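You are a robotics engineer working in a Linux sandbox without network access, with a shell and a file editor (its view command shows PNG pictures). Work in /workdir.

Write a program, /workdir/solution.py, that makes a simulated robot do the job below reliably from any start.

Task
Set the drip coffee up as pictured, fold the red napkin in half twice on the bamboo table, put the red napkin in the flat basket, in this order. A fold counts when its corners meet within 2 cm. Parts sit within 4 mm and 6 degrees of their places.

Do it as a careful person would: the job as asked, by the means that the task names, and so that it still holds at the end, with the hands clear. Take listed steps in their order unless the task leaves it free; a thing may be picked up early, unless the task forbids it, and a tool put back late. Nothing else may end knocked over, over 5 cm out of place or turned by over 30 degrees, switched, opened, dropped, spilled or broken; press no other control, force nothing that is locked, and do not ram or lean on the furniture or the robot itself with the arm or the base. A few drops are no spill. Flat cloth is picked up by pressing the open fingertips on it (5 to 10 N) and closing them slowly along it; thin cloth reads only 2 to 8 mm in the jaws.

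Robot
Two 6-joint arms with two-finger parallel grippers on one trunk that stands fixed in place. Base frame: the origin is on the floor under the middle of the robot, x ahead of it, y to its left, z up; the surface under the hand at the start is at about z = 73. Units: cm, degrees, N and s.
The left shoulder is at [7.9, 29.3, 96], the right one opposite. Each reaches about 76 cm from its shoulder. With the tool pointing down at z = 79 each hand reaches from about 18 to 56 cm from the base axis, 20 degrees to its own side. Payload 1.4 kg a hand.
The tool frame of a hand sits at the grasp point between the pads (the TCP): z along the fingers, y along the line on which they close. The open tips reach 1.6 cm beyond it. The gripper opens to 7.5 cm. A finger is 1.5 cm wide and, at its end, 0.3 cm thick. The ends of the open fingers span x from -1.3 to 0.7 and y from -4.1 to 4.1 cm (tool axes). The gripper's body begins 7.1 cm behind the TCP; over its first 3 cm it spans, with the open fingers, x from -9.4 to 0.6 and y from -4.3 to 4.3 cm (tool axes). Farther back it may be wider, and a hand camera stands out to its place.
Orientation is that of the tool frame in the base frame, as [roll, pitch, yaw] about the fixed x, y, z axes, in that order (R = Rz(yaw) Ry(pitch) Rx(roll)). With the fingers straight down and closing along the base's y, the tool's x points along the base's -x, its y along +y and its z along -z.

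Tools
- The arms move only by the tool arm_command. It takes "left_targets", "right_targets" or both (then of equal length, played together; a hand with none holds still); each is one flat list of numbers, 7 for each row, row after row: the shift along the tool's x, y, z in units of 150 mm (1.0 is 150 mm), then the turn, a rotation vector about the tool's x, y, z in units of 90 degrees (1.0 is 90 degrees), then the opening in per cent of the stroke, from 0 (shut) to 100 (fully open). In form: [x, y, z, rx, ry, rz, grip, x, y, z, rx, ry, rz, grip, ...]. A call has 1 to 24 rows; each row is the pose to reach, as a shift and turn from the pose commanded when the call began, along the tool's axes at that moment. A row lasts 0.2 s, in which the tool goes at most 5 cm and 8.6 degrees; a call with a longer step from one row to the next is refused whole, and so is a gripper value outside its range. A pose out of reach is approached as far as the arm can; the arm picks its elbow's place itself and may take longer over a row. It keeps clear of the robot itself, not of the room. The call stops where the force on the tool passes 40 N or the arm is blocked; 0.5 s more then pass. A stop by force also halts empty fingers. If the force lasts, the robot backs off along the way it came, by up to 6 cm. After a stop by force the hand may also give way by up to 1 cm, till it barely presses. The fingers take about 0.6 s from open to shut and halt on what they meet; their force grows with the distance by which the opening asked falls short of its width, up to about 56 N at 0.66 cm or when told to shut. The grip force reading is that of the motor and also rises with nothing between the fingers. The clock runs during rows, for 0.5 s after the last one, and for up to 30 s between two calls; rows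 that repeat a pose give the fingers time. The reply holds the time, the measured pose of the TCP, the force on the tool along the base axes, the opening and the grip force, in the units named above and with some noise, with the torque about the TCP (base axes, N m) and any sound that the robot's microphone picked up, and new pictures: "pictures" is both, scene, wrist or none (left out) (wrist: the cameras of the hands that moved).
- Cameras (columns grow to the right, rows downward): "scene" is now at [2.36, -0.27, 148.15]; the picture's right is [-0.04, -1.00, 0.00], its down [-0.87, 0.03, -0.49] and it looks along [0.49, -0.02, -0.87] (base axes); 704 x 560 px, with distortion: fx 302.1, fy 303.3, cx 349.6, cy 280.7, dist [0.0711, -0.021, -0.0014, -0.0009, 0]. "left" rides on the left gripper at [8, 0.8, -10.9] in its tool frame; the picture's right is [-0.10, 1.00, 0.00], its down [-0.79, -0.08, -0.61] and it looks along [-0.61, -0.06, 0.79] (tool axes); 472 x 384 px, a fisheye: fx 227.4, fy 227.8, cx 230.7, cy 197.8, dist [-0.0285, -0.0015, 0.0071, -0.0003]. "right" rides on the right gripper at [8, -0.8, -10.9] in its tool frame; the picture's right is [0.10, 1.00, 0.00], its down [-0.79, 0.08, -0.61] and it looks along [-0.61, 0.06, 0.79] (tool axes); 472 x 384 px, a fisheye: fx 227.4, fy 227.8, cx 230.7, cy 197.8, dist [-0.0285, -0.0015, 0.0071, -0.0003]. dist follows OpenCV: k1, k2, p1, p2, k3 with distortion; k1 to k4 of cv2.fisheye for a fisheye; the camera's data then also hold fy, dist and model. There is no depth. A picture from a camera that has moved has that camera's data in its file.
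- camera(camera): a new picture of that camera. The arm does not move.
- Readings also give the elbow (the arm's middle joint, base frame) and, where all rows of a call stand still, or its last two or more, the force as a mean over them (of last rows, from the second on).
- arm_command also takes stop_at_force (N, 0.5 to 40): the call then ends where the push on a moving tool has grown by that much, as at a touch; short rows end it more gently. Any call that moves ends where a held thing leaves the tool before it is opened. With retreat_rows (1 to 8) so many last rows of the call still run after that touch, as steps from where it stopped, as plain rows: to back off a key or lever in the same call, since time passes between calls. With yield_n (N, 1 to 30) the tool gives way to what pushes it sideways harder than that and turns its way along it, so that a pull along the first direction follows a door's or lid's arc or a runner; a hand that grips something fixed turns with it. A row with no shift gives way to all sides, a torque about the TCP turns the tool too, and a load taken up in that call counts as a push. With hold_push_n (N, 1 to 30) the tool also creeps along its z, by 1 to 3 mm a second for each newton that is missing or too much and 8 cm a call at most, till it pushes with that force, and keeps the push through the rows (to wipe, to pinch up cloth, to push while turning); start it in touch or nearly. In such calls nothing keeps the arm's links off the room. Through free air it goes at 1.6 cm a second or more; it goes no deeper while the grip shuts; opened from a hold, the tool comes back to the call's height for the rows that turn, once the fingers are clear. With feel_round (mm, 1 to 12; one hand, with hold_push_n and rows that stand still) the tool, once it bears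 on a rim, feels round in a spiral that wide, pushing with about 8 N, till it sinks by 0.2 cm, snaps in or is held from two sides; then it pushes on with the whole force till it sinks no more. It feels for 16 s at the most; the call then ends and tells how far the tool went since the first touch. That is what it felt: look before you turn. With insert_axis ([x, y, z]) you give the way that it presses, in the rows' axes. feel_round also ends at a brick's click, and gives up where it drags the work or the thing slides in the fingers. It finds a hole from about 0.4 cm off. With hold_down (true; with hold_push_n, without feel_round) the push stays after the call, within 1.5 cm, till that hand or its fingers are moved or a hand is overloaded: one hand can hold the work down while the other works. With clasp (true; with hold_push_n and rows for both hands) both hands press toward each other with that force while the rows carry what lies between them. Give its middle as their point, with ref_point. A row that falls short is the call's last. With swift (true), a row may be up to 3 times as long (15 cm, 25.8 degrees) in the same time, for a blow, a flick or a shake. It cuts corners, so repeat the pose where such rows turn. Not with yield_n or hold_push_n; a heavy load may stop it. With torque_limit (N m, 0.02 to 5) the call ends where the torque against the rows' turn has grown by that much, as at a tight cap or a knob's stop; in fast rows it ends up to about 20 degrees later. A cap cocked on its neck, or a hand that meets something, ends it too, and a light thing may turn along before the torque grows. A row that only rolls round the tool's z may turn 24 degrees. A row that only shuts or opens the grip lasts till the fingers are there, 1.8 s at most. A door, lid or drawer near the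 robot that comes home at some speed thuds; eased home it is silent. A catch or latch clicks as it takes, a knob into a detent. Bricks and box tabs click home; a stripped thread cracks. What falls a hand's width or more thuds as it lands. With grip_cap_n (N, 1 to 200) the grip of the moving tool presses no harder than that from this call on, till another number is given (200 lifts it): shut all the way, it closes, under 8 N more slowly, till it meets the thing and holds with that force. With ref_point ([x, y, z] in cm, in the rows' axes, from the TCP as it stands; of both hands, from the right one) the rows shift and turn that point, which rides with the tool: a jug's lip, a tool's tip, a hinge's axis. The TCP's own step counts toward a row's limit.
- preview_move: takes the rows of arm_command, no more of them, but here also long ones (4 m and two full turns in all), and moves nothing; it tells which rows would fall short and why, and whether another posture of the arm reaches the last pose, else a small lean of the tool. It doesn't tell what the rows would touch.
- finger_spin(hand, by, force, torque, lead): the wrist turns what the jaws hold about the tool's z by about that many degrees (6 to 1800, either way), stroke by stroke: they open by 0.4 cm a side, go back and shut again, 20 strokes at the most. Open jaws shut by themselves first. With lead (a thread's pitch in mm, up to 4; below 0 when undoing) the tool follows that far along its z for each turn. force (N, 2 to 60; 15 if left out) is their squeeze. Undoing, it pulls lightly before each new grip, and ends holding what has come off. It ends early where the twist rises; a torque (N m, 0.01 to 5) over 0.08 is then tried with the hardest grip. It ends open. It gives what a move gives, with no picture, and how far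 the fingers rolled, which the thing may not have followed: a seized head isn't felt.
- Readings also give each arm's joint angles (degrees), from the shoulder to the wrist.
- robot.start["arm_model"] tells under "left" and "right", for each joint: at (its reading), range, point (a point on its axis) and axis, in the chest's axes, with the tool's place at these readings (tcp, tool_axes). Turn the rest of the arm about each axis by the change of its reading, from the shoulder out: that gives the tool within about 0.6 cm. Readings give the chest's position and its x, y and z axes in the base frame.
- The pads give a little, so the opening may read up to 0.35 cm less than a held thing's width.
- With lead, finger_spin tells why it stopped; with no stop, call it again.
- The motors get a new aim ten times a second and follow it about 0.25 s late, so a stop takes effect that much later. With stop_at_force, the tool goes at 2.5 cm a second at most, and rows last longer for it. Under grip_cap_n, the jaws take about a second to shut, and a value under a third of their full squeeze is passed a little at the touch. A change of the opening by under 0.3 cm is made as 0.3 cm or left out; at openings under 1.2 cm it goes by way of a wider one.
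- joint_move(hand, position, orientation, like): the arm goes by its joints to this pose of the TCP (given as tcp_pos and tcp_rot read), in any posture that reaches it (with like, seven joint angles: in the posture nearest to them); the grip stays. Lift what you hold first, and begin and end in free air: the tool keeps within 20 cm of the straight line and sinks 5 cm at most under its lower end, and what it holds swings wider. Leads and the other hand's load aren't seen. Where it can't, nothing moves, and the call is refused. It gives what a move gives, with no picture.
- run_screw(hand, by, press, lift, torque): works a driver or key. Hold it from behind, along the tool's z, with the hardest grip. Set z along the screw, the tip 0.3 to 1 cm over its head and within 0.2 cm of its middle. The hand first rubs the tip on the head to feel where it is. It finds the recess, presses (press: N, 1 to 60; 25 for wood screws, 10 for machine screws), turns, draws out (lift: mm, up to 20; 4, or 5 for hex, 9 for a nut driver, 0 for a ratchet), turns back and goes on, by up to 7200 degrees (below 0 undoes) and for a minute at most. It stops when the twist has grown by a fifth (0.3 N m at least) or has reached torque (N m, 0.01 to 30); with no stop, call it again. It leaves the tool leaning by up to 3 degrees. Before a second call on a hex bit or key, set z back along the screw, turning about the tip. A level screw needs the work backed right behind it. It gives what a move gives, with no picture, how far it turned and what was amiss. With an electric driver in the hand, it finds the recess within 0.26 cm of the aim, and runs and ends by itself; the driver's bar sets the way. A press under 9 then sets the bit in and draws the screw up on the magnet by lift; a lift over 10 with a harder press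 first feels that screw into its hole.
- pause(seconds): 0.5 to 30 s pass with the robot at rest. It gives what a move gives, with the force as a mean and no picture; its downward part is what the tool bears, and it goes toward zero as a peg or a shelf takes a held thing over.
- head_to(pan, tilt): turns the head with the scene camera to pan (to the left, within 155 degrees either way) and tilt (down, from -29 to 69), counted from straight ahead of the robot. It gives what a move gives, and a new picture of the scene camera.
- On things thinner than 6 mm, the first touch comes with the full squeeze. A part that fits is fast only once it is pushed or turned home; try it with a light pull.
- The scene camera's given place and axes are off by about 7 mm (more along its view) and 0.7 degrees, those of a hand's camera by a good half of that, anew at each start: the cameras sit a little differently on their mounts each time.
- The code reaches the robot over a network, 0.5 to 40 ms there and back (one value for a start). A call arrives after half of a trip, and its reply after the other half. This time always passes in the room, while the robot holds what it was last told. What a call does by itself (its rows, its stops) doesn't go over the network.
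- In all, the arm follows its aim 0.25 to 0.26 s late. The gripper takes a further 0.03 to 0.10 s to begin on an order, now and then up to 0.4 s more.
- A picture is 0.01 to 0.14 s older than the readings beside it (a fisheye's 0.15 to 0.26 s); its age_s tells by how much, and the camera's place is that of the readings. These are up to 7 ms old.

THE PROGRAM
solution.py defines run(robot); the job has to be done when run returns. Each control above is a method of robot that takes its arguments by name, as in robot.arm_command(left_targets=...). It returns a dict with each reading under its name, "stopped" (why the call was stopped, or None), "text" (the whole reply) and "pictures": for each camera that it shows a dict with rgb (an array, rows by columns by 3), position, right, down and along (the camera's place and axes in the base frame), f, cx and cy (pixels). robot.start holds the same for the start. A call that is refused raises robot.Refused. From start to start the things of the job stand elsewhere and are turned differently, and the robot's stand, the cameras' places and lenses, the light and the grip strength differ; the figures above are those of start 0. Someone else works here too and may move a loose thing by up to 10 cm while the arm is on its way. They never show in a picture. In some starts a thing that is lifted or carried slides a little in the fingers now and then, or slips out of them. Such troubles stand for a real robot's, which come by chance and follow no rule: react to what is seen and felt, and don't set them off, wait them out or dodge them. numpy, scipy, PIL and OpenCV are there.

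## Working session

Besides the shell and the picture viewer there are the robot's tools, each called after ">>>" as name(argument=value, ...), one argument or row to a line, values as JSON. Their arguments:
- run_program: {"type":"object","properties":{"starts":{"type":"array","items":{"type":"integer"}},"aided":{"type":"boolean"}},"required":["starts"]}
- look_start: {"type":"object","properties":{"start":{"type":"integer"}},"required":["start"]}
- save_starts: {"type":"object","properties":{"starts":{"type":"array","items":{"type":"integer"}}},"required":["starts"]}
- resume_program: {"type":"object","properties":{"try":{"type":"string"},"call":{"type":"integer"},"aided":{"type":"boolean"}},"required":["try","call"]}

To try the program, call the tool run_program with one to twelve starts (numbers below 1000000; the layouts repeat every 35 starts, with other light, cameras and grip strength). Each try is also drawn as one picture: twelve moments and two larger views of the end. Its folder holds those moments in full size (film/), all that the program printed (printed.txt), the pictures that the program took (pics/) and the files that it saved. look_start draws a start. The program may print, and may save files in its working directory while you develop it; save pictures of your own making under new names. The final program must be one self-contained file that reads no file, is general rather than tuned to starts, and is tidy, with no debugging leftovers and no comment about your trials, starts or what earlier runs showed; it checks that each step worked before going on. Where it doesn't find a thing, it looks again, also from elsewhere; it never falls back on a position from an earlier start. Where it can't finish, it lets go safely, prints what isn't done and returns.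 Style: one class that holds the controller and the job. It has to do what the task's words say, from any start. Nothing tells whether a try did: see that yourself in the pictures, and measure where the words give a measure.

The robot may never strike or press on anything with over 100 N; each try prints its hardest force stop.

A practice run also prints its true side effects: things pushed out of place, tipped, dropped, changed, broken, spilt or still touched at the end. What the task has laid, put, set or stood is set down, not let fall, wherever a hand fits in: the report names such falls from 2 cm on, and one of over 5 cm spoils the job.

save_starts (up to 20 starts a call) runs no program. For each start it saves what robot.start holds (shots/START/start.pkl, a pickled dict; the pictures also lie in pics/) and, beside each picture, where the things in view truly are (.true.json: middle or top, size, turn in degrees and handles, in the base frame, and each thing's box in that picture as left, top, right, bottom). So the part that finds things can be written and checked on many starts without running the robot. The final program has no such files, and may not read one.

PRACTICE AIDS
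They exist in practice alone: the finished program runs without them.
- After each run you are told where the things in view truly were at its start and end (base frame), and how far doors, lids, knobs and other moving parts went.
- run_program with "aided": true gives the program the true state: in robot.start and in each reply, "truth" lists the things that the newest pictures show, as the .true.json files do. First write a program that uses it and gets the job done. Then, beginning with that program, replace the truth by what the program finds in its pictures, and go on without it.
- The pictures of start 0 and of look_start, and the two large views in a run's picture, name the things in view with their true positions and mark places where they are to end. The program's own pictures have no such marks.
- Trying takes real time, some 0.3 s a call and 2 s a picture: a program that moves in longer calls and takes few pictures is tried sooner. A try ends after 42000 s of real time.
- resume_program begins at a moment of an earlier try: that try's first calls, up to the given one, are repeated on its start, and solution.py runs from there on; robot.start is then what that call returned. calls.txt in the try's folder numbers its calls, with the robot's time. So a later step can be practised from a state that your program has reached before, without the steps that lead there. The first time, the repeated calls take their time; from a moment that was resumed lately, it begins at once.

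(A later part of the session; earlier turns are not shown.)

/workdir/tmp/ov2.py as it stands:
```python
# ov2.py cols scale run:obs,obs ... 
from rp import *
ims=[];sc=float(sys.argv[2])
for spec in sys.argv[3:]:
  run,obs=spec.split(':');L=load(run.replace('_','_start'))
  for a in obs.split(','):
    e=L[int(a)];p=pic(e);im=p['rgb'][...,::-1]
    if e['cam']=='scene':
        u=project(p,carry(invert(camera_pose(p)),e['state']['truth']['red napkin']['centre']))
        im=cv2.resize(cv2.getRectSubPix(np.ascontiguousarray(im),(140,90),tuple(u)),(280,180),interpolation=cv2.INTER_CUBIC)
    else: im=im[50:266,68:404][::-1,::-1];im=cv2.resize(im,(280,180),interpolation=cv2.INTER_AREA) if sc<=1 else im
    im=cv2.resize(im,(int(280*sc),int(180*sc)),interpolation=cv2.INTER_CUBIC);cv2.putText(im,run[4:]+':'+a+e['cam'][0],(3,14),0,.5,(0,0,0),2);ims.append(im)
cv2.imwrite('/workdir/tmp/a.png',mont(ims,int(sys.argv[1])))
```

>>> run_program(
  starts=[286,289,292,296,303,313,321],
  aided=true,
)

```text
start 286: the program ran to its end; ended at 253 s after 96 calls; force stops 0; side effects: none; picture: runs/027_start286/film.png
truly, at the start (base frame, cm): coffee server middle [56.1, -22.8, 73.9], turned -94.0 degrees; small tumbler middle [38.5, -13.8, 76.9], turned -152.0 degrees; phin cup middle [31.0, -23.6, 76.0], turned -172.0 degrees; phin press middle [29.7, -13.2, 75.0], turned -174.0 degrees; phin lid middle [42.5, -23.4, 74.5], turned -86.0 degrees; milk pot middle [33.9, -31.6, 75.3], turned -95.0 degrees; small tea cup middle [42.5, -32.3, 75.1], turned -91.0 degrees; red napkin middle [45.2, 7.6, 73.0], its own corners [[29.3, 23.1, 73.1], [29.8, -7.2, 73.1], [60.2, -7.2, 73.1], [59.6, 23.0, 73.1]], 100% lying open; bamboo table top [60.0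, 21.5, 73.0], turned -90.0 degrees; guest basket top [42.6, -47.3, 73.4], turned -85.0 degrees; flat basket middle [42.6, -47.3, 74.2], turned -85.0 degrees
truly, at the end (base frame, cm): coffee server middle [56.1, -22.8, 73.9], turned -94.0 degrees; small tumbler middle [38.5, -13.8, 76.9], turned -152.0 degrees; phin cup middle [31.0, -23.6, 76.0], turned -172.0 degrees; phin press middle [29.7, -13.2, 75.0], turned -174.0 degrees; phin lid middle [42.5, -23.4, 74.5], turned -86.0 degrees; milk pot middle [33.9, -31.6, 75.3], turned -95.0 degrees; small tea cup middle [42.5, -32.3, 75.1], turned -91.0 degrees; red napkin middle [43.5, -47.0, 74.4], its own corners [[45.3, -36.5, 76.2], [33.7, -45.7, 73.6], [33.8, -44.7, 73.5], [36.6, -39.9, 74.5]], 29% lying open; bamboo table top [60.0, 21.5, 73.0], turned -90.0 degrees; guest basket top [42.6, -47.3, 73.4], turned -85.0 degrees; flat basket middle [42.6, -47.3, 74.2], turned -85.0 degrees; teal t-shirt middle [51.6, 50.6, 73.2], its own corners (two of the hem, then the upper outer ends) [[29.7, 32.3, 73.2], [27.3, 65.5, 73.2], [61.3, 76.6, 73.3], [64.8, 26.2, 73.3]], the middle of its top edge [71.8, 52.0, 73.2], 100% lying open

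start 289: the program ran to its end; ended at 126 s after 50 calls; force stops 1, the hardest at 40 N; side effects: guest napkin is still touched; picture: runs/027_start289/film.png
truly, at the start (base frame, cm): coffee server middle [64.5, -24.0, 73.9], turned -90.0 degrees; small tumbler middle [50.0, -13.8, 76.9], turned -97.0 degrees; phin cup middle [43.4, -23.8, 76.0], turned -170.0 degrees; phin press middle [40.1, -12.7, 75.0], turned -91.0 degrees; phin lid middle [52.5, -22.0, 74.5], turned -80.0 degrees; milk pot middle [40.1, -34.0, 75.3], turned -90.0 degrees; small tea cup middle [51.0, -32.2, 75.1], turned -83.0 degrees; red napkin middle [53.2, 6.3, 73.0], its own corners [[39.0, 23.4, 73.1], [36.3, -6.7, 73.1], [66.5, -10.1, 73.1], [69.2, 20.0, 73.1]], 100% lying open; bamboo table top [70.0, 21.5, 73.0], turned -90.0 degrees; guest basket top [54.0, -48.4, 73.4], turned -94.0 degrees; flat basket middle [54.0, -48.4, 74.2], turned -94.0 degrees
truly, at the end (base frame, cm): coffee server middle [64.5, -24.0, 73.9], turned -90.0 degrees; small tumbler middle [50.0, -13.8, 76.9], turned -97.0 degrees; phin press middle [40.1, -12.7, 75.0], turned -91.0 degrees; phin lid middle [52.5, -22.0, 74.5], turned -80.0 degrees; milk pot middle [40.1, -34.0, 75.3], turned -90.0 degrees; small tea cup middle [51.0, -32.2, 75.1], turned -83.0 degrees; red napkin middle [53.6, 7.7, 73.3], its own corners [[69.2, 15.7, 73.2], [38.9, 13.7, 73.2], [38.0, 13.4, 73.1], [68.1, 14.8, 73.1]], 49% lying open; bamboo table top [70.0, 21.5, 73.0], turned -90.0 degrees; guest basket top [54.0, -48.4, 73.4], turned -94.0 degrees

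start 292: the program ran to its end; ended at 47 s after 21 calls; force stops 0; side effects: guest napkin is still touched; picture: runs/027_start292/film.png
truly, at the start (base frame, cm): coffee server middle [61.4, -17.6, 73.9], turned -85.0 degrees; small tumbler middle [43.5, -9.9, 76.9], turned 165.0 degrees; phin cup middle [38.9, -18.8, 76.0], turned 0.0 degrees; phin press middle [32.5, -11.2, 75.0], turned -7.0 degrees; phin lid middle [47.8, -19.0, 74.5], turned -90.0 degrees; milk pot middle [34.2, -27.9, 75.3], turned 20.0 degrees; small tea cup middle [43.3, -27.2, 75.1], turned -78.0 degrees; red napkin middle [48.7, 11.4, 73.0], its own corners [[33.3, 27.4, 73.1], [32.8, -2.9, 73.1], [63.2, -3.9, 73.1], [63.6, 26.3, 73.1]], 100% lying open; bamboo table top [65.0, 26.5, 73.0], turned -90.0 degrees; guest basket top [46.0, -42.3, 73.4], turned -90.0 degrees; flat basket middle [46.0, -42.3, 74.2], turned -90.0 degrees
truly, at the end (base frame, cm): coffee server middle [61.4, -17.6, 73.9], turned -85.0 degrees; small tumbler middle [43.5, -9.9, 76.9], turned 165.0 degrees; phin cup middle [38.9, -18.8, 76.0], turned 0.0 degrees; phin press middle [32.5, -11.2, 75.0], turned -7.0 degrees; red napkin middle [50.0, 10.7, 73.1], its own corners [[36.4, 27.7, 73.1], [35.2, -2.6, 73.1], [60.1, -6.5, 73.1], [66.3, 23.2, 73.1]], 96% lying open; bamboo table top [65.0, 26.5, 73.0], turned -90.0 degrees; guest basket top [46.0, -42.3, 73.4], turned -90.0 degrees; teal t-shirt middle [56.6, 55.5, 73.2], its own corners (two of the hem, then the upper outer ends) [[34.7, 37.3, 73.2], [32.3, 70.5, 73.2], [66.3, 81.5, 73.3], [69.8, 31.2, 73.3]], the middle of its top edge [76.8, 57.0, 73.2], 100% lying open; coffee leaflet middle [83.8, -16.5, 86.3],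 turned -97.0 degrees; flat basket middle [46.0, -42.3, 74.2], turned -90.0 degrees

start 296: the program ran to its end; ended at 59 s after 26 calls; force stops 0; side effects: guest napkin is still touched; picture: runs/027_start296/film.png
truly, at the start (base frame, cm): coffee server middle [65.5, -25.1, 73.9], turned -95.0 degrees; small tumbler middle [51.8, -15.2, 76.9], turned -100.0 degrees; phin cup middle [40.6, -23.3, 76.0], turned -71.0 degrees; phin press middle [42.4, -13.0, 75.0], turned -108.0 degrees; phin lid middle [52.6, -23.5, 74.5], turned -93.0 degrees; milk pot middle [42.4, -32.9, 75.3], turned -93.0 degrees; small tea cup middle [50.4, -31.3, 75.1], turned -96.0 degrees; red napkin middle [55.5, 7.2, 73.0], its own corners [[40.9, 23.9, 73.1], [38.9, -6.2, 73.1], [69.1, -8.9, 73.1], [71.2, 21.3, 73.1]], 100% lying open; bamboo table top [70.0, 21.5, 73.0], turned -90.0 degrees; guest basket top [54.5, -48.0, 73.4], turned -83.0 degrees; flat basket middle [54.5, -48.0, 74.2], turned -83.0 degrees
truly, at the end (base frame, cm): coffee server middle [65.5, -25.1, 73.9], turned -95.0 degrees; small tumbler middle [51.8, -15.2, 76.9], turned -100.0 degrees; phin cup middle [40.6, -23.3, 76.0], turned -71.0 degrees; phin press middle [42.4, -13.0, 75.0], turned -108.0 degrees; phin lid middle [52.6, -23.5, 74.5], turned -93.0 degrees; milk pot middle [42.4, -32.9, 75.3], turned -93.0 degrees; red napkin middle [54.1, 8.6, 79.2], its own corners [[56.4, 26.6, 77.0], [44.9, -0.6, 73.1], [57.7, -6.0, 73.1], [56.5, 23.0, 76.3]], 25% lying open; bamboo table top [70.0, 21.5, 73.0], turned -90.0 degrees; guest basket top [54.5, -48.0, 73.4], turned -83.0 degrees; teal t-shirt middle [61.6, 50.5, 73.2], its own corners (two of the hem, then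 the upper outer ends) [[39.7, 32.3, 73.2], [37.3, 65.5, 73.2], [71.3, 76.5, 73.3], [74.8, 26.2, 73.3]], the middle of its top edge [81.8, 52.0, 73.2], 100% lying open; coffee leaflet middle [89.3, -23.3, 86.3], turned -81.0 degrees; flat basket middle [54.5, -48.0, 74.2], turned -83.0 degrees

start 303: the program ran to its end; ended at 254 s after 104 calls; force stops 0; side effects: none; picture: runs/027_start303/film.png
truly, at the start (base frame, cm): coffee server middle [64.5, -23.6, 73.9], turned 3.0 degrees; small tumbler middle [50.1, -15.2, 76.9], turned -70.0 degrees; phin cup middle [39.2, -22.4, 76.0], turned -93.0 degrees; phin press middle [35.1, -14.2, 75.0], turned -88.0 degrees; phin lid middle [50.3, -24.1, 74.5], turned -83.0 degrees; milk pot middle [34.9, -33.9, 75.3], turned 174.0 degrees; small tea cup middle [44.4, -31.7, 75.1], turned -102.0 degrees; red napkin middle [48.0, 6.5, 73.0], its own corners [[32.0, 21.8, 73.1], [32.7, -8.4, 73.1], [63.1, -8.2, 73.1], [62.3, 22.0, 73.1]], 100% lying open; bamboo table top [65.0, 21.5, 73.0], turned -90.0 degrees; guest basket top [51.0, -47.1, 73.4], turned -87.0 degrees; flat basket middle [51.0, -47.1, 74.2], turned -87.0 degrees
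truly, at the end (base frame, cm): coffee server middle [64.5, -23.6, 73.9], turned 3.0 degrees; small tumbler middle [50.1, -15.2, 76.9], turned -70.0 degrees; phin cup middle [39.2, -22.4, 76.0], turned -93.0 degrees; phin press middle [35.1, -14.2, 75.0], turned -88.0 degrees; phin lid middle [50.3, -24.1, 74.5], turned -83.0 degrees; milk pot middle [34.9, -33.9, 75.3], turned 174.0 degrees; small tea cup middle [44.4, -31.7, 75.1], turned -102.0 degrees; red napkin middle [49.7, -49.6, 74.2], its own corners [[47.5, -39.7, 73.5], [43.6, -42.1, 73.5], [41.2, -44.3, 76.4], [41.3, -44.5, 73.7]], 29% lying open; bamboo table top [65.0, 21.5, 73.0], turned -90.0 degrees; guest basket top [51.0, -47.2, 73.4], turned -87.0 degrees; flat basket middle [51.0, -47.2, 74.2], turned -87.0 degrees; teal t-shirt middle [56.6, 50.5, 73.2], its own corners (two of the hem, then the upper outer ends) [[34.7, 32.3, 73.2], [32.3, 65.5, 73.2], [66.3, 76.5, 73.3], [69.8, 26.2, 73.3]], the middle of its top edge [76.8, 52.0, 73.2], 100% lying open

start 313: the program ran to its end; ended at 45 s after 19 calls; force stops 0; side effects: guest napkin is still touched; picture: runs/027_start313/film.png
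truly, at the start (base frame, cm): coffee server middle [60.7, -21.8, 73.9], turned -89.0 degrees; small tumbler middle [39.8, -8.9, 76.9], turned -177.0 degrees; phin cup middle [33.0, -22.6, 76.0], turned -89.0 degrees; phin press middle [30.8, -9.4, 75.0], turned -63.0 degrees; phin lid middle [47.6, -17.5, 74.5], turned -94.0 degrees; milk pot middle [26.6, -32.8, 75.3], turned 9.0 degrees; small tea cup middle [42.1, -28.4, 75.1], turned -89.0 degrees; red napkin middle [48.6, 12.1, 73.0], its own corners [[33.4, 28.2, 73.1], [32.6, -2.0, 73.1], [62.9, -3.4, 73.1], [63.7, 26.8, 73.1]], 100% lying open; bamboo table top [60.0, 26.5, 73.0], turned -90.0 degrees; guest basket top [41.3, -43.1, 73.4], turned -85.0 degrees; flat basket middle [41.3, -43.1, 74.2], turned -85.0 degrees
truly, at the end (base frame, cm): coffee server middle [60.7, -21.8, 73.9], turned -89.0 degrees; small tumbler middle [39.8, -8.9, 76.9], turned -177.0 degrees; phin cup middle [33.0, -22.6, 76.0], turned -89.0 degrees; phin press middle [30.8, -9.4, 75.0], turned -63.0 degrees; small tea cup middle [42.1, -28.4, 75.1], turned -89.0 degrees; red napkin middle [50.1, 12.0, 73.1], its own corners [[36.0, 28.4, 73.1], [35.2, -1.9, 73.1], [61.5, -4.4, 73.1], [65.6, 25.6, 73.1]], 96% lying open; bamboo table top [60.0, 26.5, 73.0], turned -90.0 degrees; guest basket top [41.3, -43.1, 73.4], turned -85.0 degrees; teal t-shirt middle [51.6, 55.5, 73.2], its own corners (two of the hem, then the upper outer ends) [[29.7, 37.3, 73.2], [27.3, 70.5, 73.2], [61.3, 81.5, 73.3], [64.8, 31.2, 73.3]], the middle of its top edge [71.8, 57.0, 73.2], 100% lying open; coffee leaflet middle [81.9, -11.6, 86.3], turned -85.0 degrees; flat basket middle [41.3, -43.1, 74.2], turned -85.0 degrees

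start 321: the program ran to its end; ended at 188 s after 60 calls; force stops 0; side effects: guest napkin is still touched; picture: runs/027_start321/film.png
truly, at the start (base frame, cm): coffee server middle [56.1, -22.8, 73.9], turned -94.0 degrees; small tumbler middle [38.5, -13.8, 76.9], turned -152.0 degrees; phin cup middle [31.0, -23.6, 76.0], turned -172.0 degrees; phin press middle [29.7, -13.2, 75.0], turned -174.0 degrees; phin lid middle [42.5, -23.5, 74.5], turned -86.0 degrees; milk pot middle [33.9, -31.6, 75.3], turned -95.0 degrees; small tea cup middle [42.5, -32.3, 75.1], turned -91.0 degrees; red napkin middle [45.2, 7.6, 73.0], its own corners [[29.3, 23.1, 73.1], [29.8, -7.2, 73.1], [60.2, -7.3, 73.1], [59.6, 23.0, 73.1]], 100% lying open; bamboo table top [60.0, 21.5, 73.0], turned -90.0 degrees; guest basket top [42.6, -47.4, 73.4], turned -85.0 degrees; flat basket middle [42.6, -47.4, 74.2], turned -85.0 degrees; coffee leaflet middle [75.3, -23.4, 86.3], turned -90.0 degrees
truly, at the end (base frame, cm): coffee server middle [56.1, -22.8, 73.9], turned -94.0 degrees; small tumbler middle [38.5, -13.8, 76.9], turned -152.0 degrees; phin cup middle [31.0, -23.6, 76.0], turned -172.0 degrees; phin press middle [29.7, -13.2, 75.0], turned -174.0 degrees; phin lid middle [42.5, -23.5, 74.5], turned -86.0 degrees; milk pot middle [33.9, -31.6, 75.3], turned -95.0 degrees; small tea cup middle [42.5, -32.3, 75.1], turned -91.0 degrees; red napkin middle [41.3, 6.8, 75.3], its own corners [[51.1, 13.2, 73.1], [35.2, 11.7, 74.1], [31.6, 11.4, 73.1], [46.8, 17.4, 73.1]], 32% lying open; bamboo table top [60.0, 21.5, 73.0], turned -90.0 degrees; teal t-shirt middle [51.6, 50.5, 73.2], its own corners (two of the hem, then the upper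 outer ends) [[29.7, 32.3, 73.2], [27.3, 65.5, 73.2], [61.3, 76.5, 73.3], [64.8, 26.2, 73.3]], the middle of its top edge [71.8, 52.0, 73.2], 100% lying open; coffee leaflet middle [75.3, -23.4, 86.3], turned -90.0 degrees
```

```bash
cd /workdir; for s in 286 289 292 296 303 313 321; do echo "== $s"; grep '^@\|short by\|^Runt\|stopped\|force' runs/027_start$s/out.txt | sed "s/{'left': array.*//" | cut -c1-200 | head -24; done; cat tmp/st.py
```

```text
== 286
@ level {'l': -1.43, 'r': 0.4} F [7.0, 6.7]
@ level {'l': -1.91, 'r': -1.48} F [10.7, 8.9]
@ level {'l': -1.84, 'r': 2.5} F [10.2, 9.3]
@ level {'l': 1.57, 'r': -2.5} F [10.2, 10.4]
@ pressed l obs 9 miss [-0.06 -0.03 -0.5 ] roll -5.0 
@ pressed r obs 9 miss [-0.02  0.14  0.03] roll 0.7 
@ level {'r': 0.7} F [4.2]
@ level {'r': -1.04} F [7.8]
@ level {'r': 0.14} F [10.6]
@ pressed r obs 32 miss [-0.3   0.82  0.  ] roll -0.5 {'right': array([ 0., 13.,  0.])}
@ level {'l': 1.68} F [8.4]
@ level {'l': -2.5} F [10.3]
@ level {'l': 2.5} F [11.4]
@ level {'l': -2.5} F [10.6]
@ pressed l obs 38 miss [-0.46  1.95  0.29] roll -2.1 {'right': array([12., 39.,  0.]), 'left': array([ 0., 13.,  0.])}
@ level {'r': 0.01} F [1.5]
@ level {'r': -0.69} F [4.3]
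@ level {'r': -1.11} F [6.6]
@ level {'r': 1.01} F [8.9]
@ pressed r obs 59 miss [ 0.11  0.93 -0.02] roll -2.5 {'right': array([ 0., 16.,  0.])}
== 289
@ level {'l': 0.15, 'r': 1.06} F [6.3, 4.1]
@ level {'l': -0.28, 'r': -1.92} F [8.3, 8.7]
@ level {'l': -0.47, 'r': 1.72} F [10.2, 9.2]
@ level {'l': 0.38, 'r': -2.5} F [9.3, 11.4]
@ pressed l obs 9 miss [0.1  0.04 0.02] roll -0.5 
@ pressed r obs 9 miss [0.17 0.34 0.02] roll 1.9 
#39 t106 w636 second_fold>pinch r 6 [48.1  -1.34 75.41] lag [0. 0. 0.] F [1.8, 1.4, -1.0] gap 7.45 0.1 stopped in row 1 (right hand): the arm was blocked (hand on something outside); the comman
#40 t108 w639 second_fold>pinch>nudge r 10 [48.6  -1.2  74.99] lag [0. 0. 0.] F [-17.9, -11.9, 8.9] gap 7.43 0.1 row 6 (row 6: the arm can't take that pose from this posture; short by 0.9 cm and 1.0 d
#41 t109 w642 second_fold>pinch>nudge r 10 [48.95 -0.92 75.43] lag [0. 0. 0.] F [-8.0, -6.1, 3.5] gap 7.43 0.1 row 3 (row 3: the arm can't take that pose from this posture; short by 0.8 cm and 1.0 deg
#42 t111 w646 second_fold>pinch>press r 7 [48.19 -1.29 74.6 ] lag [0. 0. 0.] F [3.8, 1.4, 0.4] gap 7.45 0.0 stopped in row 7 (right hand): the force on the tool passed its limit at 40 N (the reading
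@ level {'r': -0.29} F [0.4]
@ level {'r': 1.08} F [5.8]
@ level {'r': 2.5} F [7.9]
@ level {'r': 2.5} F [10.5]
@ pressed r obs 31 miss [-6.55 -3.35  0.22] roll -5.0 {'right': array([-6., 19.,  0.])}
    held |= self.pinch({hand: frames[hand]}, offsets, facings, self.spot_hem, V['gap2'], V['force2'], 0.4 + 0.8 * (hand == 'right'), dict(held))
RuntimeError: the fingers did not catch the napkin
RuntimeError: the fingers did not catch the napkin
== 292
@ level {'l': 0.24, 'r': 0.88} F [6.3, 6.5]
@ level {'l': -2.08, 'r': -2.16} F [9.9, 8.3]
@ level {'l': 2.5, 'r': 1.81} F [10.2, 9.6]
@ level {'l': -2.5, 'r': -2.5} F [10.2, 10.7]
@ pressed l obs 9 miss [0.2  0.1  0.13] roll 1.6 
@ pressed r obs 9 miss [0.24 0.2  0.07] roll 0.7 
    held = self.pinch(self.hem_frames(), offsets, facings, self.spot_hem, V['gap1'], V['force1'], 0.15)
RuntimeError: the fingers did not catch the napkin
RuntimeError: the fingers did not catch the napkin
== 296
@ level {'l': 1.04, 'r': -0.74} F [4.8, 2.4]
@ level {'l': 1.11, 'r': -1.1} F [8.6, 7.7]
@ level {'l': -2.25, 'r': -1.79} F [9.2, 9.7]
#18 t38 w138 first_fold>pinch>press l 7 [57.07 20.23 74.07] lag [0. 0. 0.] F [-4.8, 1.2, 8.1] gap 4.59 0.0 row 1 (row 1: the arm can't take that pose from this posture; short by 0.0 cm and 0.0 degr
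#18 t38 w138 first_fold>pinch>press r 7 [53.74 -6.54 72.24] lag [0. 0. 0.] F [-0.7, -0.8, 7.9] gap 4.61 0.3 row 1 (row 1: the arm can't take that pose from this posture; short by 0.0 cm and 0.0 degr
@ level {'l': 1.37, 'r': -1.01} F [8.1, 7.9]
@ pressed l obs 9 miss [ 0.29  0.15 -0.49] roll 0.6 
@ pressed r obs 9 miss [ 1.26  1.71 -0.97] roll -1.4 
#20 t43 w192 first_fold>pinch l 17 [57.26 19.94 74.52] lag [0. 0. 0.] F [0.7, -0.4, 0.0] gap 1.22 0.0 stopped in row 10 (right hand): the held thing left the tool; the commanded pose is now th
#20 t43 w192 first_fold>pinch r 17 [53.26 -6.75 72.5 ] lag [0. 0. 0.] F [0.3, 0.2, 0.2] gap 1.24 0.1 stopped in row 10 (right hand): the held thing left the tool; the commanded pose is now th
#21 t50 w267 first_fold>pinch l 7 [57.93 19.82 74.05] lag [0. 0. 0.] F [-3.0, 0.4, 10.3] gap 0.19 51.6 row 5 (row 5: the arm can't take that pose from this posture; short by 0.0 cm and 0.0 degr
#21 t50 w267 first_fold>pinch r 7 [55.7  -5.26 73.57] lag [0. 0. 0.] F [1.3, -0.7, 5.3] gap 0.19 51.4 row 5 (row 5: the arm can't take that pose from this posture; short by 0.0 cm and 0.0 degr
#23 t53 w307 first_fold>pinch l 7 [57.94 19.79 74.27] lag [0. 0. 0.] F [2.9, -0.1, 2.3] gap 0.19 50.6 row 5 (row 5: the arm can't take that pose from this posture; short by 0.4 cm and 0.0 degr
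#23 t53 w307 first_fold>pinch r 7 [55.74 -5.31 75.53] lag [0. 0. 0.] F [-1.4, -0.1, 2.3] gap 0.19 51.2 row 5 (row 5: the arm can't take that pose from this posture; short by 0.4 cm and 0.0 degr
#26 t59 w348 first_fold>hoist>lead l 18 [56.02 19.17 90.2 ] lag [0. 0. 0.] F [0.2, -1.2, 0.0] gap 0.19 51.3 stopped in row 18 (right hand): the arm was blocked; the commanded pose is now the measure
#26 t59 w348 first_fold>hoist>lead r 18 [53.04 -6.26 82.74] lag [0. 0. 0.] F [-2.0, 0.6, 0.4] gap 0.19 50.7 stopped in row 18 (right hand): the arm was blocked; the commanded pose is now the measure
RuntimeError: the arms did not get to where they were sent
RuntimeError: the arms did not get to where they were sent
== 303
{'force1': 7, 'force2': 7, 'wipe': 5, 'low1': 0.6}
@ level {'l': 1.13, 'r': 0.58} F [3.6, 3.1]
@ level {'l': 0.41, 'r': -1.19} F [7.9, 5.8]
@ level {'l': -2.11, 'r': 1.58} F [7.2, 7.3]
@ level {'l': 1.68, 'r': -2.5} F [7.5, 7.4]
@ pressed l obs 9 miss [-0.02 -0.11 -0.02] roll -0.2 
@ pressed r obs 9 miss [0.15 0.   0.07] roll 1.1 
@ level {'r': 0.83} F [2.0]
@ level {'r': -1.11} F [5.0]
@ level {'r': -0.04} F [6.6]
@ pressed r obs 32 miss [0.49 0.78 0.11] roll 0.0 {'right': array([ 0., 13.,  0.])}
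#44 t116 w657 second_fold>pinch r 21 [48.65  3.96 74.9 ] lag [0. 0. 0.] F [0.6, 0.6, 1.3] gap 0.72 0.8 stopped in row 16 (right hand): the held thing left the tool; the commanded pose is now th
#45 t117 w681 second_fold>pinch r 6 [48.85  4.18 75.03] lag [0. 0. 0.] F [0.6, -0.1, -0.1] gap 0.32 3.6 stopped in row 2 (right hand): the held thing left the tool; the commanded pose is now the
@ level {'l': -1.19} F [4.1]
@ level {'l': 0.33} F [7.5]
@ pressed l obs 38 miss [ 0.51 -0.75  0.23] roll 0.7 {'right': array([24., 30., -3.]), 'left': array([ 0., 22.,  0.])}
@ level {'r': 0.08} F [0.3]
@ level {'r': -0.45} F [2.4]
@ pressed r obs 59 miss [-0.24 -0.1   0.35] roll -0.7 {'right': array([ 0., 28.,  0.])}
#82 t207 w1453 stow>pinch r 20 [55.42  6.63 74.8 ] lag [0. 0. 0.] F [-0.5, -0.9, 4.0] gap 4.93 0.1 row 2 (row 2: the arm is stretched; short by 0.0 cm and 0.0 degrees)
#83 t208 w1467 stow>pinch r 18 [55.39  6.78 74.75] lag [0. 0. 0.] F [-1.4, 0.2, 4.3] gap 4.28 0.4 row 2 (row 2: the arm is stretched; short by 0.0 cm and 0.0 degrees)
#84 t208 w1482 stow>pinch r 16 [55.46  6.97 74.71] lag [0. 0. 0.] F [-0.7, -0.1, 4.5] gap 3.6 0.1 row 2 (row 2: the arm is stretched; short by 0.0 cm and 0.0 degrees)
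#85 t210 w1503 stow>pinch r 14 [55.67  7.21 74.73] lag [0. 0. 0.] F [-1.0, -0.7, 6.1] gap 2.92 0.0 row 2 (row 2: the arm is stretched; short by 0.0 cm and 0.0 degrees)
#86 t212 w1528 stow>pinch r 12 [55.85  7.45 74.73] lag [0. 0. 0.] F [-0.6, 0.3, 6.6] gap 2.05 0.6 row 2 (row 2: the arm is stretched; short by 0.0 cm and 0.0 degrees)
== 313
@ level {'l': 0.99, 'r': 0.93} F [5.0, 4.1]
@ level {'l': -0.69, 'r': -1.14} F [9.9, 7.4]
@ level {'l': 1.6, 'r': -0.1} F [9.2, 10.3]
@ level {'l': -2.5, 'r': 0.83} F [11.8, 10.2]
@ pressed l obs 9 miss [ 0.17  0.19 -0.08] roll 1.4 
@ pressed r obs 9 miss [ 0.17  0.3  -0.11] roll -0.2 
    held = self.pinch(self.hem_frames(), offsets, facings, self.spot_hem, V['gap1'], V['force1'], 0.15)
RuntimeError: the fingers did not catch the napkin
RuntimeError: the fingers did not catch the napkin
== 321
{'inset2': {'left': 1.6, 'right': 1.6}, 'force2': 13, 'low1': 1.5, 'low2': 2.2}
@ level {'l': 1.61, 'r': 1.34} F [8.0, 6.0]
@ level {'l': -2.5, 'r': -2.06} F [11.6, 8.9]
@ level {'l': 2.5, 'r': 1.94} F [10.3, 10.4]
@ level {'l': -2.27, 'r': -2.5} F [12.3, 10.5]
@ pressed l obs 9 miss [ 0.05 -0.03  0.07] roll 1.2 
@ pressed r obs 9 miss [-0.14  0.18 -0.03] roll 0.7 
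@ level {'r': 0.86} F [4.1]
@ level {'r': -2.5} F [11.3]
@ level {'r': 0.57} F [11.7]
@ pressed r obs 32 miss [ 0.11  0.49 -0.04] roll -0.3 {'right': array([ 0., 13.,  0.])}
@ level {'l': 1.67} F [9.5]
#53 t135 w828 second_fold>pinch>press l 7 [40.88 10.85 78.22] lag [0. 0. 0.] F [-3.4, 9.2, 7.8] gap 6.0 0.0 row 1 (row 1: the arm would meet the robot's body; short by 0.0 cm and 1.0 degrees)
@ level {'l': 1.96} F [7.8]
#54 t136 w833 second_fold>pinch>press l 7 [40.72 10.7  78.13] lag [0. 0. 0.] F [-2.4, 8.7, 10.4] gap 6.0 0.2 row 1 (row 1: the arm would meet the robot's body; short by 0.0 cm and 1.0 degrees)
@ level {'l': 1.41} F [10.4]
#55 t136 w838 second_fold>pinch>press l 7 [40.65 10.64 78.14] lag [0. 0. 0.] F [-3.5, 8.4, 9.8] gap 6.0 0.8 row 1 (row 1: the arm would meet the robot's body; short by 0.0 cm and 1.0 degrees)
@ level {'l': 0.97} F [9.8]
@ pressed l obs 38 miss [-0.03  0.83  3.52] roll -3.4 {'right': array([ 0., 39.,  0.]), 'left': array([ 0., 13.,  0.])}
#58 t186 w1358 second_fold>pinch l 7 [40.61 10.17 77.65] lag [0. 0. 0.] F [-3.8, 8.6, 12.2] gap 4.39 51.7 row 1 (row 1: the arm would meet the other arm; short by 0.3 cm and 0.0 degrees)
#59 t188 w1382 second_fold>hoist>lead l 18 [40.98  9.79 77.08] lag [0. 0. 0.] F [0.9, 0.0, -0.2] gap 0.26 52.9 stopped in row 8 (left hand): the held thing left the tool; the commanded pose is now the
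#59 t188 w1382 second_fold>hoist>lead r 18 [42.79  2.14 79.25] lag [0. 0. 0.] F [0.4, 0.7, -1.8] gap 0.23 53.3 stopped in row 8 (left hand): the held thing left the tool; the commanded pose is now the
RuntimeError: the arms did not get to where they were sent
RuntimeError: the arms did not get to where they were sent
# st.py RUN : per start, the napkin's corner errors at each picture from the lay on (compact)
from rp import *
import re
for d in sorted(glob.glob('/workdir/runs/'+sys.argv[1]+'*')):
    L=load(d.split('/')[-1]);print(d.split('start')[-1],open(d+'/out.txt').read().count('Traceback') and open(d+'/out.txt').read().split('\n')[-4][:100] or '')
    last=None;line=''
    for e in L:
        t=e['state']['truth'].get('red napkin');w=e['where']
        if not t or e['n']==last or not re.search(sys.argv[2] if len(sys.argv)>2 else 'lay|survey|pinch$',w) or t['lies_open']==1: continue
        last=e['n'];C=np.array(t['own_corners'])
        f=lambda v:'%.1f,%.1f'%(v[0],v[1])+(',z%.1f'%v[2] if abs(v[2])>.7 else '')
        g=[e['state']['reading'][h+'_finger_gap'] for h in SIDE]
        s='  %d%s %s: %s | %s'%(e['i'],e['cam'][0],w.split('>')[-1][:5],f(C[0]-C[3]),f(C[1]-C[2]))
        if norm(C[0]-C[1])<29 and t['lies_open']<.48: s+=' || %s | %s'%(f(C[1]-C[0]),f(C[2]-C[3]))
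        if 'pinch' in w: s+=' g%.2f,%.2f'%tuple(g)
        print(s)
```

```bash
cd /workdir/tmp && python3 st.py 027 'lay|survey|hoist' | cut -c1-110; python3 ov2.py 4 1.15 027_292:8,10,12,11 027_313:8,10,12,11 027_286:8,10,12,11 027_321:8,10,12,11 && cp a.png b.png
```

```text
286 
  14l lead: -0.4,1.4,z-0.9 | -4.0,-2.2,z3.2
  16l lead: -1.7,2.3,z-1.3 | -1.0,3.2,z2.1 || -27.4,-6.7,z-1.5 | -28.1,-7.6,z-4.9
  18l lead: -1.6,2.7 | -1.8,1.0
  20l lead: -1.4,3.0 | -1.7,-1.9
  22l lay: -1.4,2.9 | -1.8,-1.9
  24l lead: -1.6,3.0 | -1.8,-2.4
  26l lead: -1.6,3.0 | -1.8,-2.4
  28s surve: -1.6,3.0 | -1.8,-2.4
  41l lead: 1.2,2.6,z2.7 | -3.4,-1.3 || -3.6,-1.3,z-1.5 | 1.0,2.6,z1.0
  43l lead: 1.2,2.3,z2.6 | -3.5,-1.3 || -3.8,-1.1,z-1.2 | 0.9,2.5,z1.0
  45l lead: 5.4,3.6,z1.1 | -1.2,-1.5 || -7.0,-1.6,z-1.1 | -0.4,3.5
  47l lead: 9.0,3.6,z2.7 | -1.7,-2.0 || -9.7,-1.9,z-2.6 | 1.0,3.7
  49l lay: 9.3,3.6,z2.4 | -1.7,-2.0 || -10.2,-1.9,z-2.3 | 0.8,3.7
  51l lead: 9.5,4.2,z2.4 | -1.6,-2.2 || -10.5,-2.9,z-2.3 | 0.6,3.5
  53l lead: 9.5,4.2,z2.4 | -1.5,-2.2 || -10.5,-2.9,z-2.3 | 0.5,3.5
  55s surve: 9.5,4.2,z2.4 | -1.5,-2.2 || -10.5,-2.9,z-2.3 | 0.5,3.5
  64r lead: 2.2,4.6 | -2.5,0.0,z0.8 || -8.3,-7.5,z0.9 | -3.6,-2.9
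  65r lead: 8.4,2.9,z1.9 | -1.2,-0.1,z1.6 || -12.4,-6.4,z-1.0 | -2.8,-3.4,z-0.7
  66r lead: 8.8,3.6,z1.6 | -0.4,-1.0 || -11.7,-9.2,z-2.6 | -2.5,-4.6,z-1.1
  67r lay: 8.7,3.5,z1.7 | -0.4,-1.0 || -11.9,-9.2,z-2.6 | -2.8,-4.7,z-1.0
  68r lead: 8.8,3.4,z1.7 | -0.2,-1.0 || -11.7,-9.2,z-2.5 | -2.7,-4.8,z-1.0
  69r lead: 8.7,3.4,z1.7 | -0.1,-1.0 || -11.6,-9.2,z-2.6 | -2.8,-4.8,z-1.0
  70s surve: 8.7,3.4,z1.7 | -0.1,-1.0 || -11.6,-9.2,z-2.6 | -2.8,-4.8,z-1.0
  71s surve: 8.7,3.4,z1.7 | -0.1,-1.0 || -11.6,-9.2,z-2.6 | -2.8,-4.8,z-1.0
289 RuntimeError: the fingers did not catch the napkin
  14l lead: -0.5,1.0 | -2.4,0.9
  16l lead: 1.3,0.5,z1.0 | 0.9,3.0,z0.7
  18l lead: 1.3,-0.4 | 1.2,0.3
  20l lead: 1.1,0.7 | 1.2,0.3
  22l lay: 1.1,1.0 | 1.1,0.3
  24l lead: 1.1,0.9 | 0.9,0.3
  26l lead: 1.1,0.9 | 0.9,0.3
  28s surve: 1.1,0.9 | 0.9,0.3
292 RuntimeError: the fingers did not catch the napkin
296 RuntimeError: the arms did not get to where they were sent
303 
  14l lead: -0.3,0.0,z-1.2 | -0.2,-0.5
  16l lead: 0.1,0.9,z-1.0 | 0.1,0.0
  18l lead: -0.4,2.6 | -0.3,0.3
  20l lead: -0.6,2.4 | -0.6,0.6
  22l lay: -0.6,2.4 | -0.7,0.5
  24l lead: -0.1,1.5 | -0.2,0.3
  26l lead: -0.1,1.5 | -0.2,0.3
  28s surve: -0.1,1.5 | -0.2,0.3
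  41l lead: 0.8,2.8,z1.7 | 0.4,-0.8,z1.6 || -1.4,-0.3,z-1.3 | -1.0,3.3,z-1.2
  43l lead: 0.9,2.8,z1.7 | 0.4,-0.7,z1.6 || -1.6,-0.3,z-1.3 | -1.1,3.2,z-1.2
  45l lead: 3.0,5.1 | 1.4,-0.7 || -3.6,0.9 | -2.0,6.7
  47l lead: 2.0,5.4 | 1.6,-0.4 || -2.7,0.8 | -2.3,6.6
  49l lay: 2.1,5.4 | 1.7,-0.3 || -2.9,0.7 | -2.5,6.4
  51l lead: 1.4,5.5 | 1.6,0.1 || -3.5,-0.3 | -3.7,5.1
  53l lead: 1.4,5.5 | 1.6,0.1 || -3.5,-0.3 | -3.7,5.1
  55s surve: 1.4,5.5 | 1.6,0.1 || -3.5,-0.3 | -3.7,5.1
  62r lead: 2.5,3.2 | -1.5,3.3,z2.8 || -5.9,0.5,z2.2 | -1.9,0.4
  63r lead: 5.4,4.3,z-1.1 | 2.9,3.3,z2.3 || -5.0,-0.9,z2.3 | -2.5,0.1,z-1.1
  64r lead: 5.9,4.9 | 1.3,2.7,z-3.1 || -4.8,-1.9 | -0.2,0.3,z2.5
  65r lay: 5.9,4.9 | 1.1,2.7,z-3.2 || -4.9,-1.9 | -0.1,0.3,z2.6
  66r lead: 6.2,4.8 | 2.4,2.2,z-2.9 || -3.9,-2.4 | -0.1,0.2,z2.7
  67r lead: 6.2,4.8 | 2.4,2.2,z-2.9 || -3.9,-2.4 | -0.1,0.2,z2.7
  68s surve: 6.2,4.8 | 2.4,2.2,z-2.9 || -3.9,-2.4 | -0.1,0.2,z2.7
  69s surve: 6.2,4.8 | 2.4,2.2,z-2.9 || -3.9,-2.4 | -0.1,0.2,z2.7
313 RuntimeError: the fingers did not catch the napkin
321 RuntimeError: the arms did not get to where they were sent
  14l lead: -8.0,3.6,z5.2 | -0.6,3.8
  16l lead: 2.4,7.7,z4.7 | 3.5,0.9
  18l lead: 3.5,1.1 | 3.6,0.1
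  20l lead: 4.6,-5.1 | 3.5,0.3
  22l lay: 4.5,-5.2 | 3.6,0.4
  24l lead: 4.5,-5.2 | 3.6,0.4
  26l lead: 4.5,-5.2 | 3.6,0.4
  28s surve: 4.5,-5.2 | 3.6,0.4
```

View /workdir/tmp/b.png

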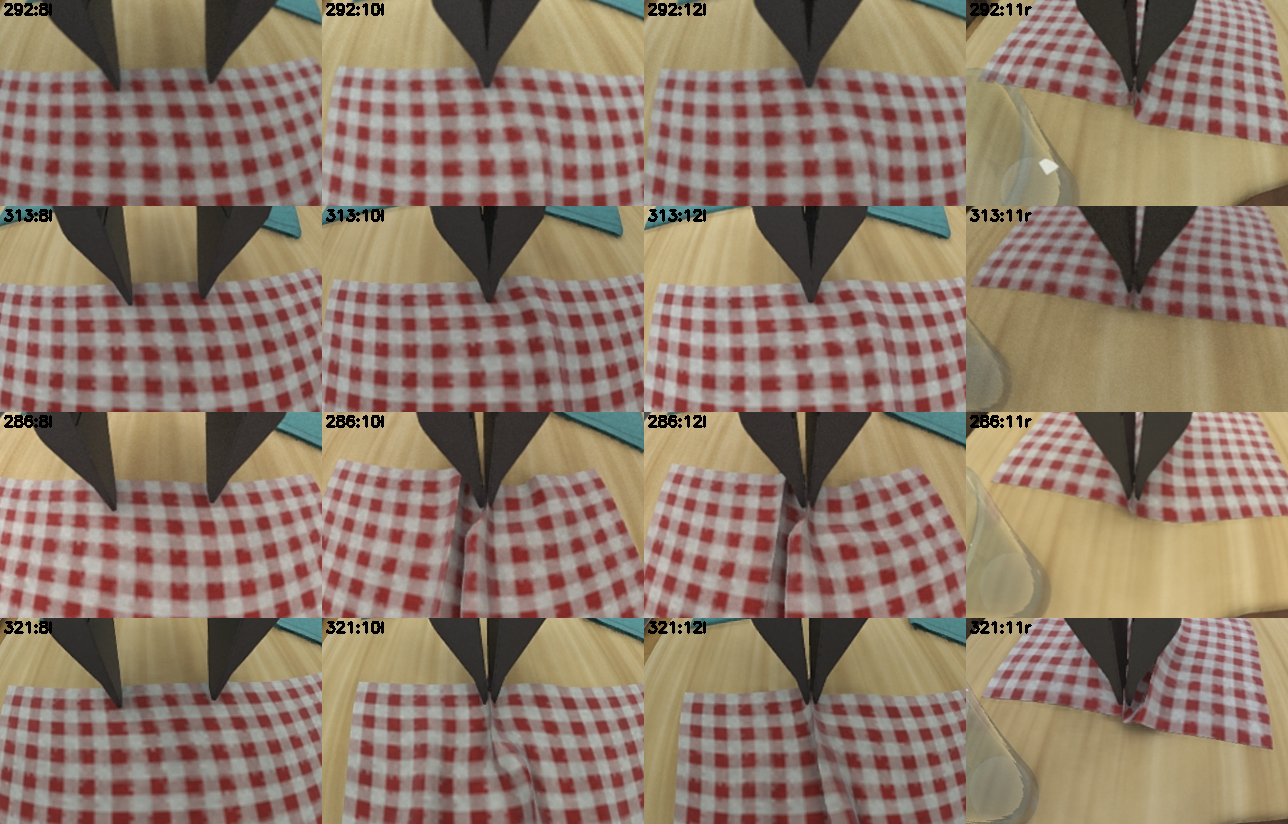

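```bash
cd /workdir/tmp && python3 ov2.py 4 1.15 027_303:16,18,20,22,24,26,28,32,33,34,38,39,40,41,42,45,47,49,51,55 && cp a.png b.png
```

```text
(no output)
```

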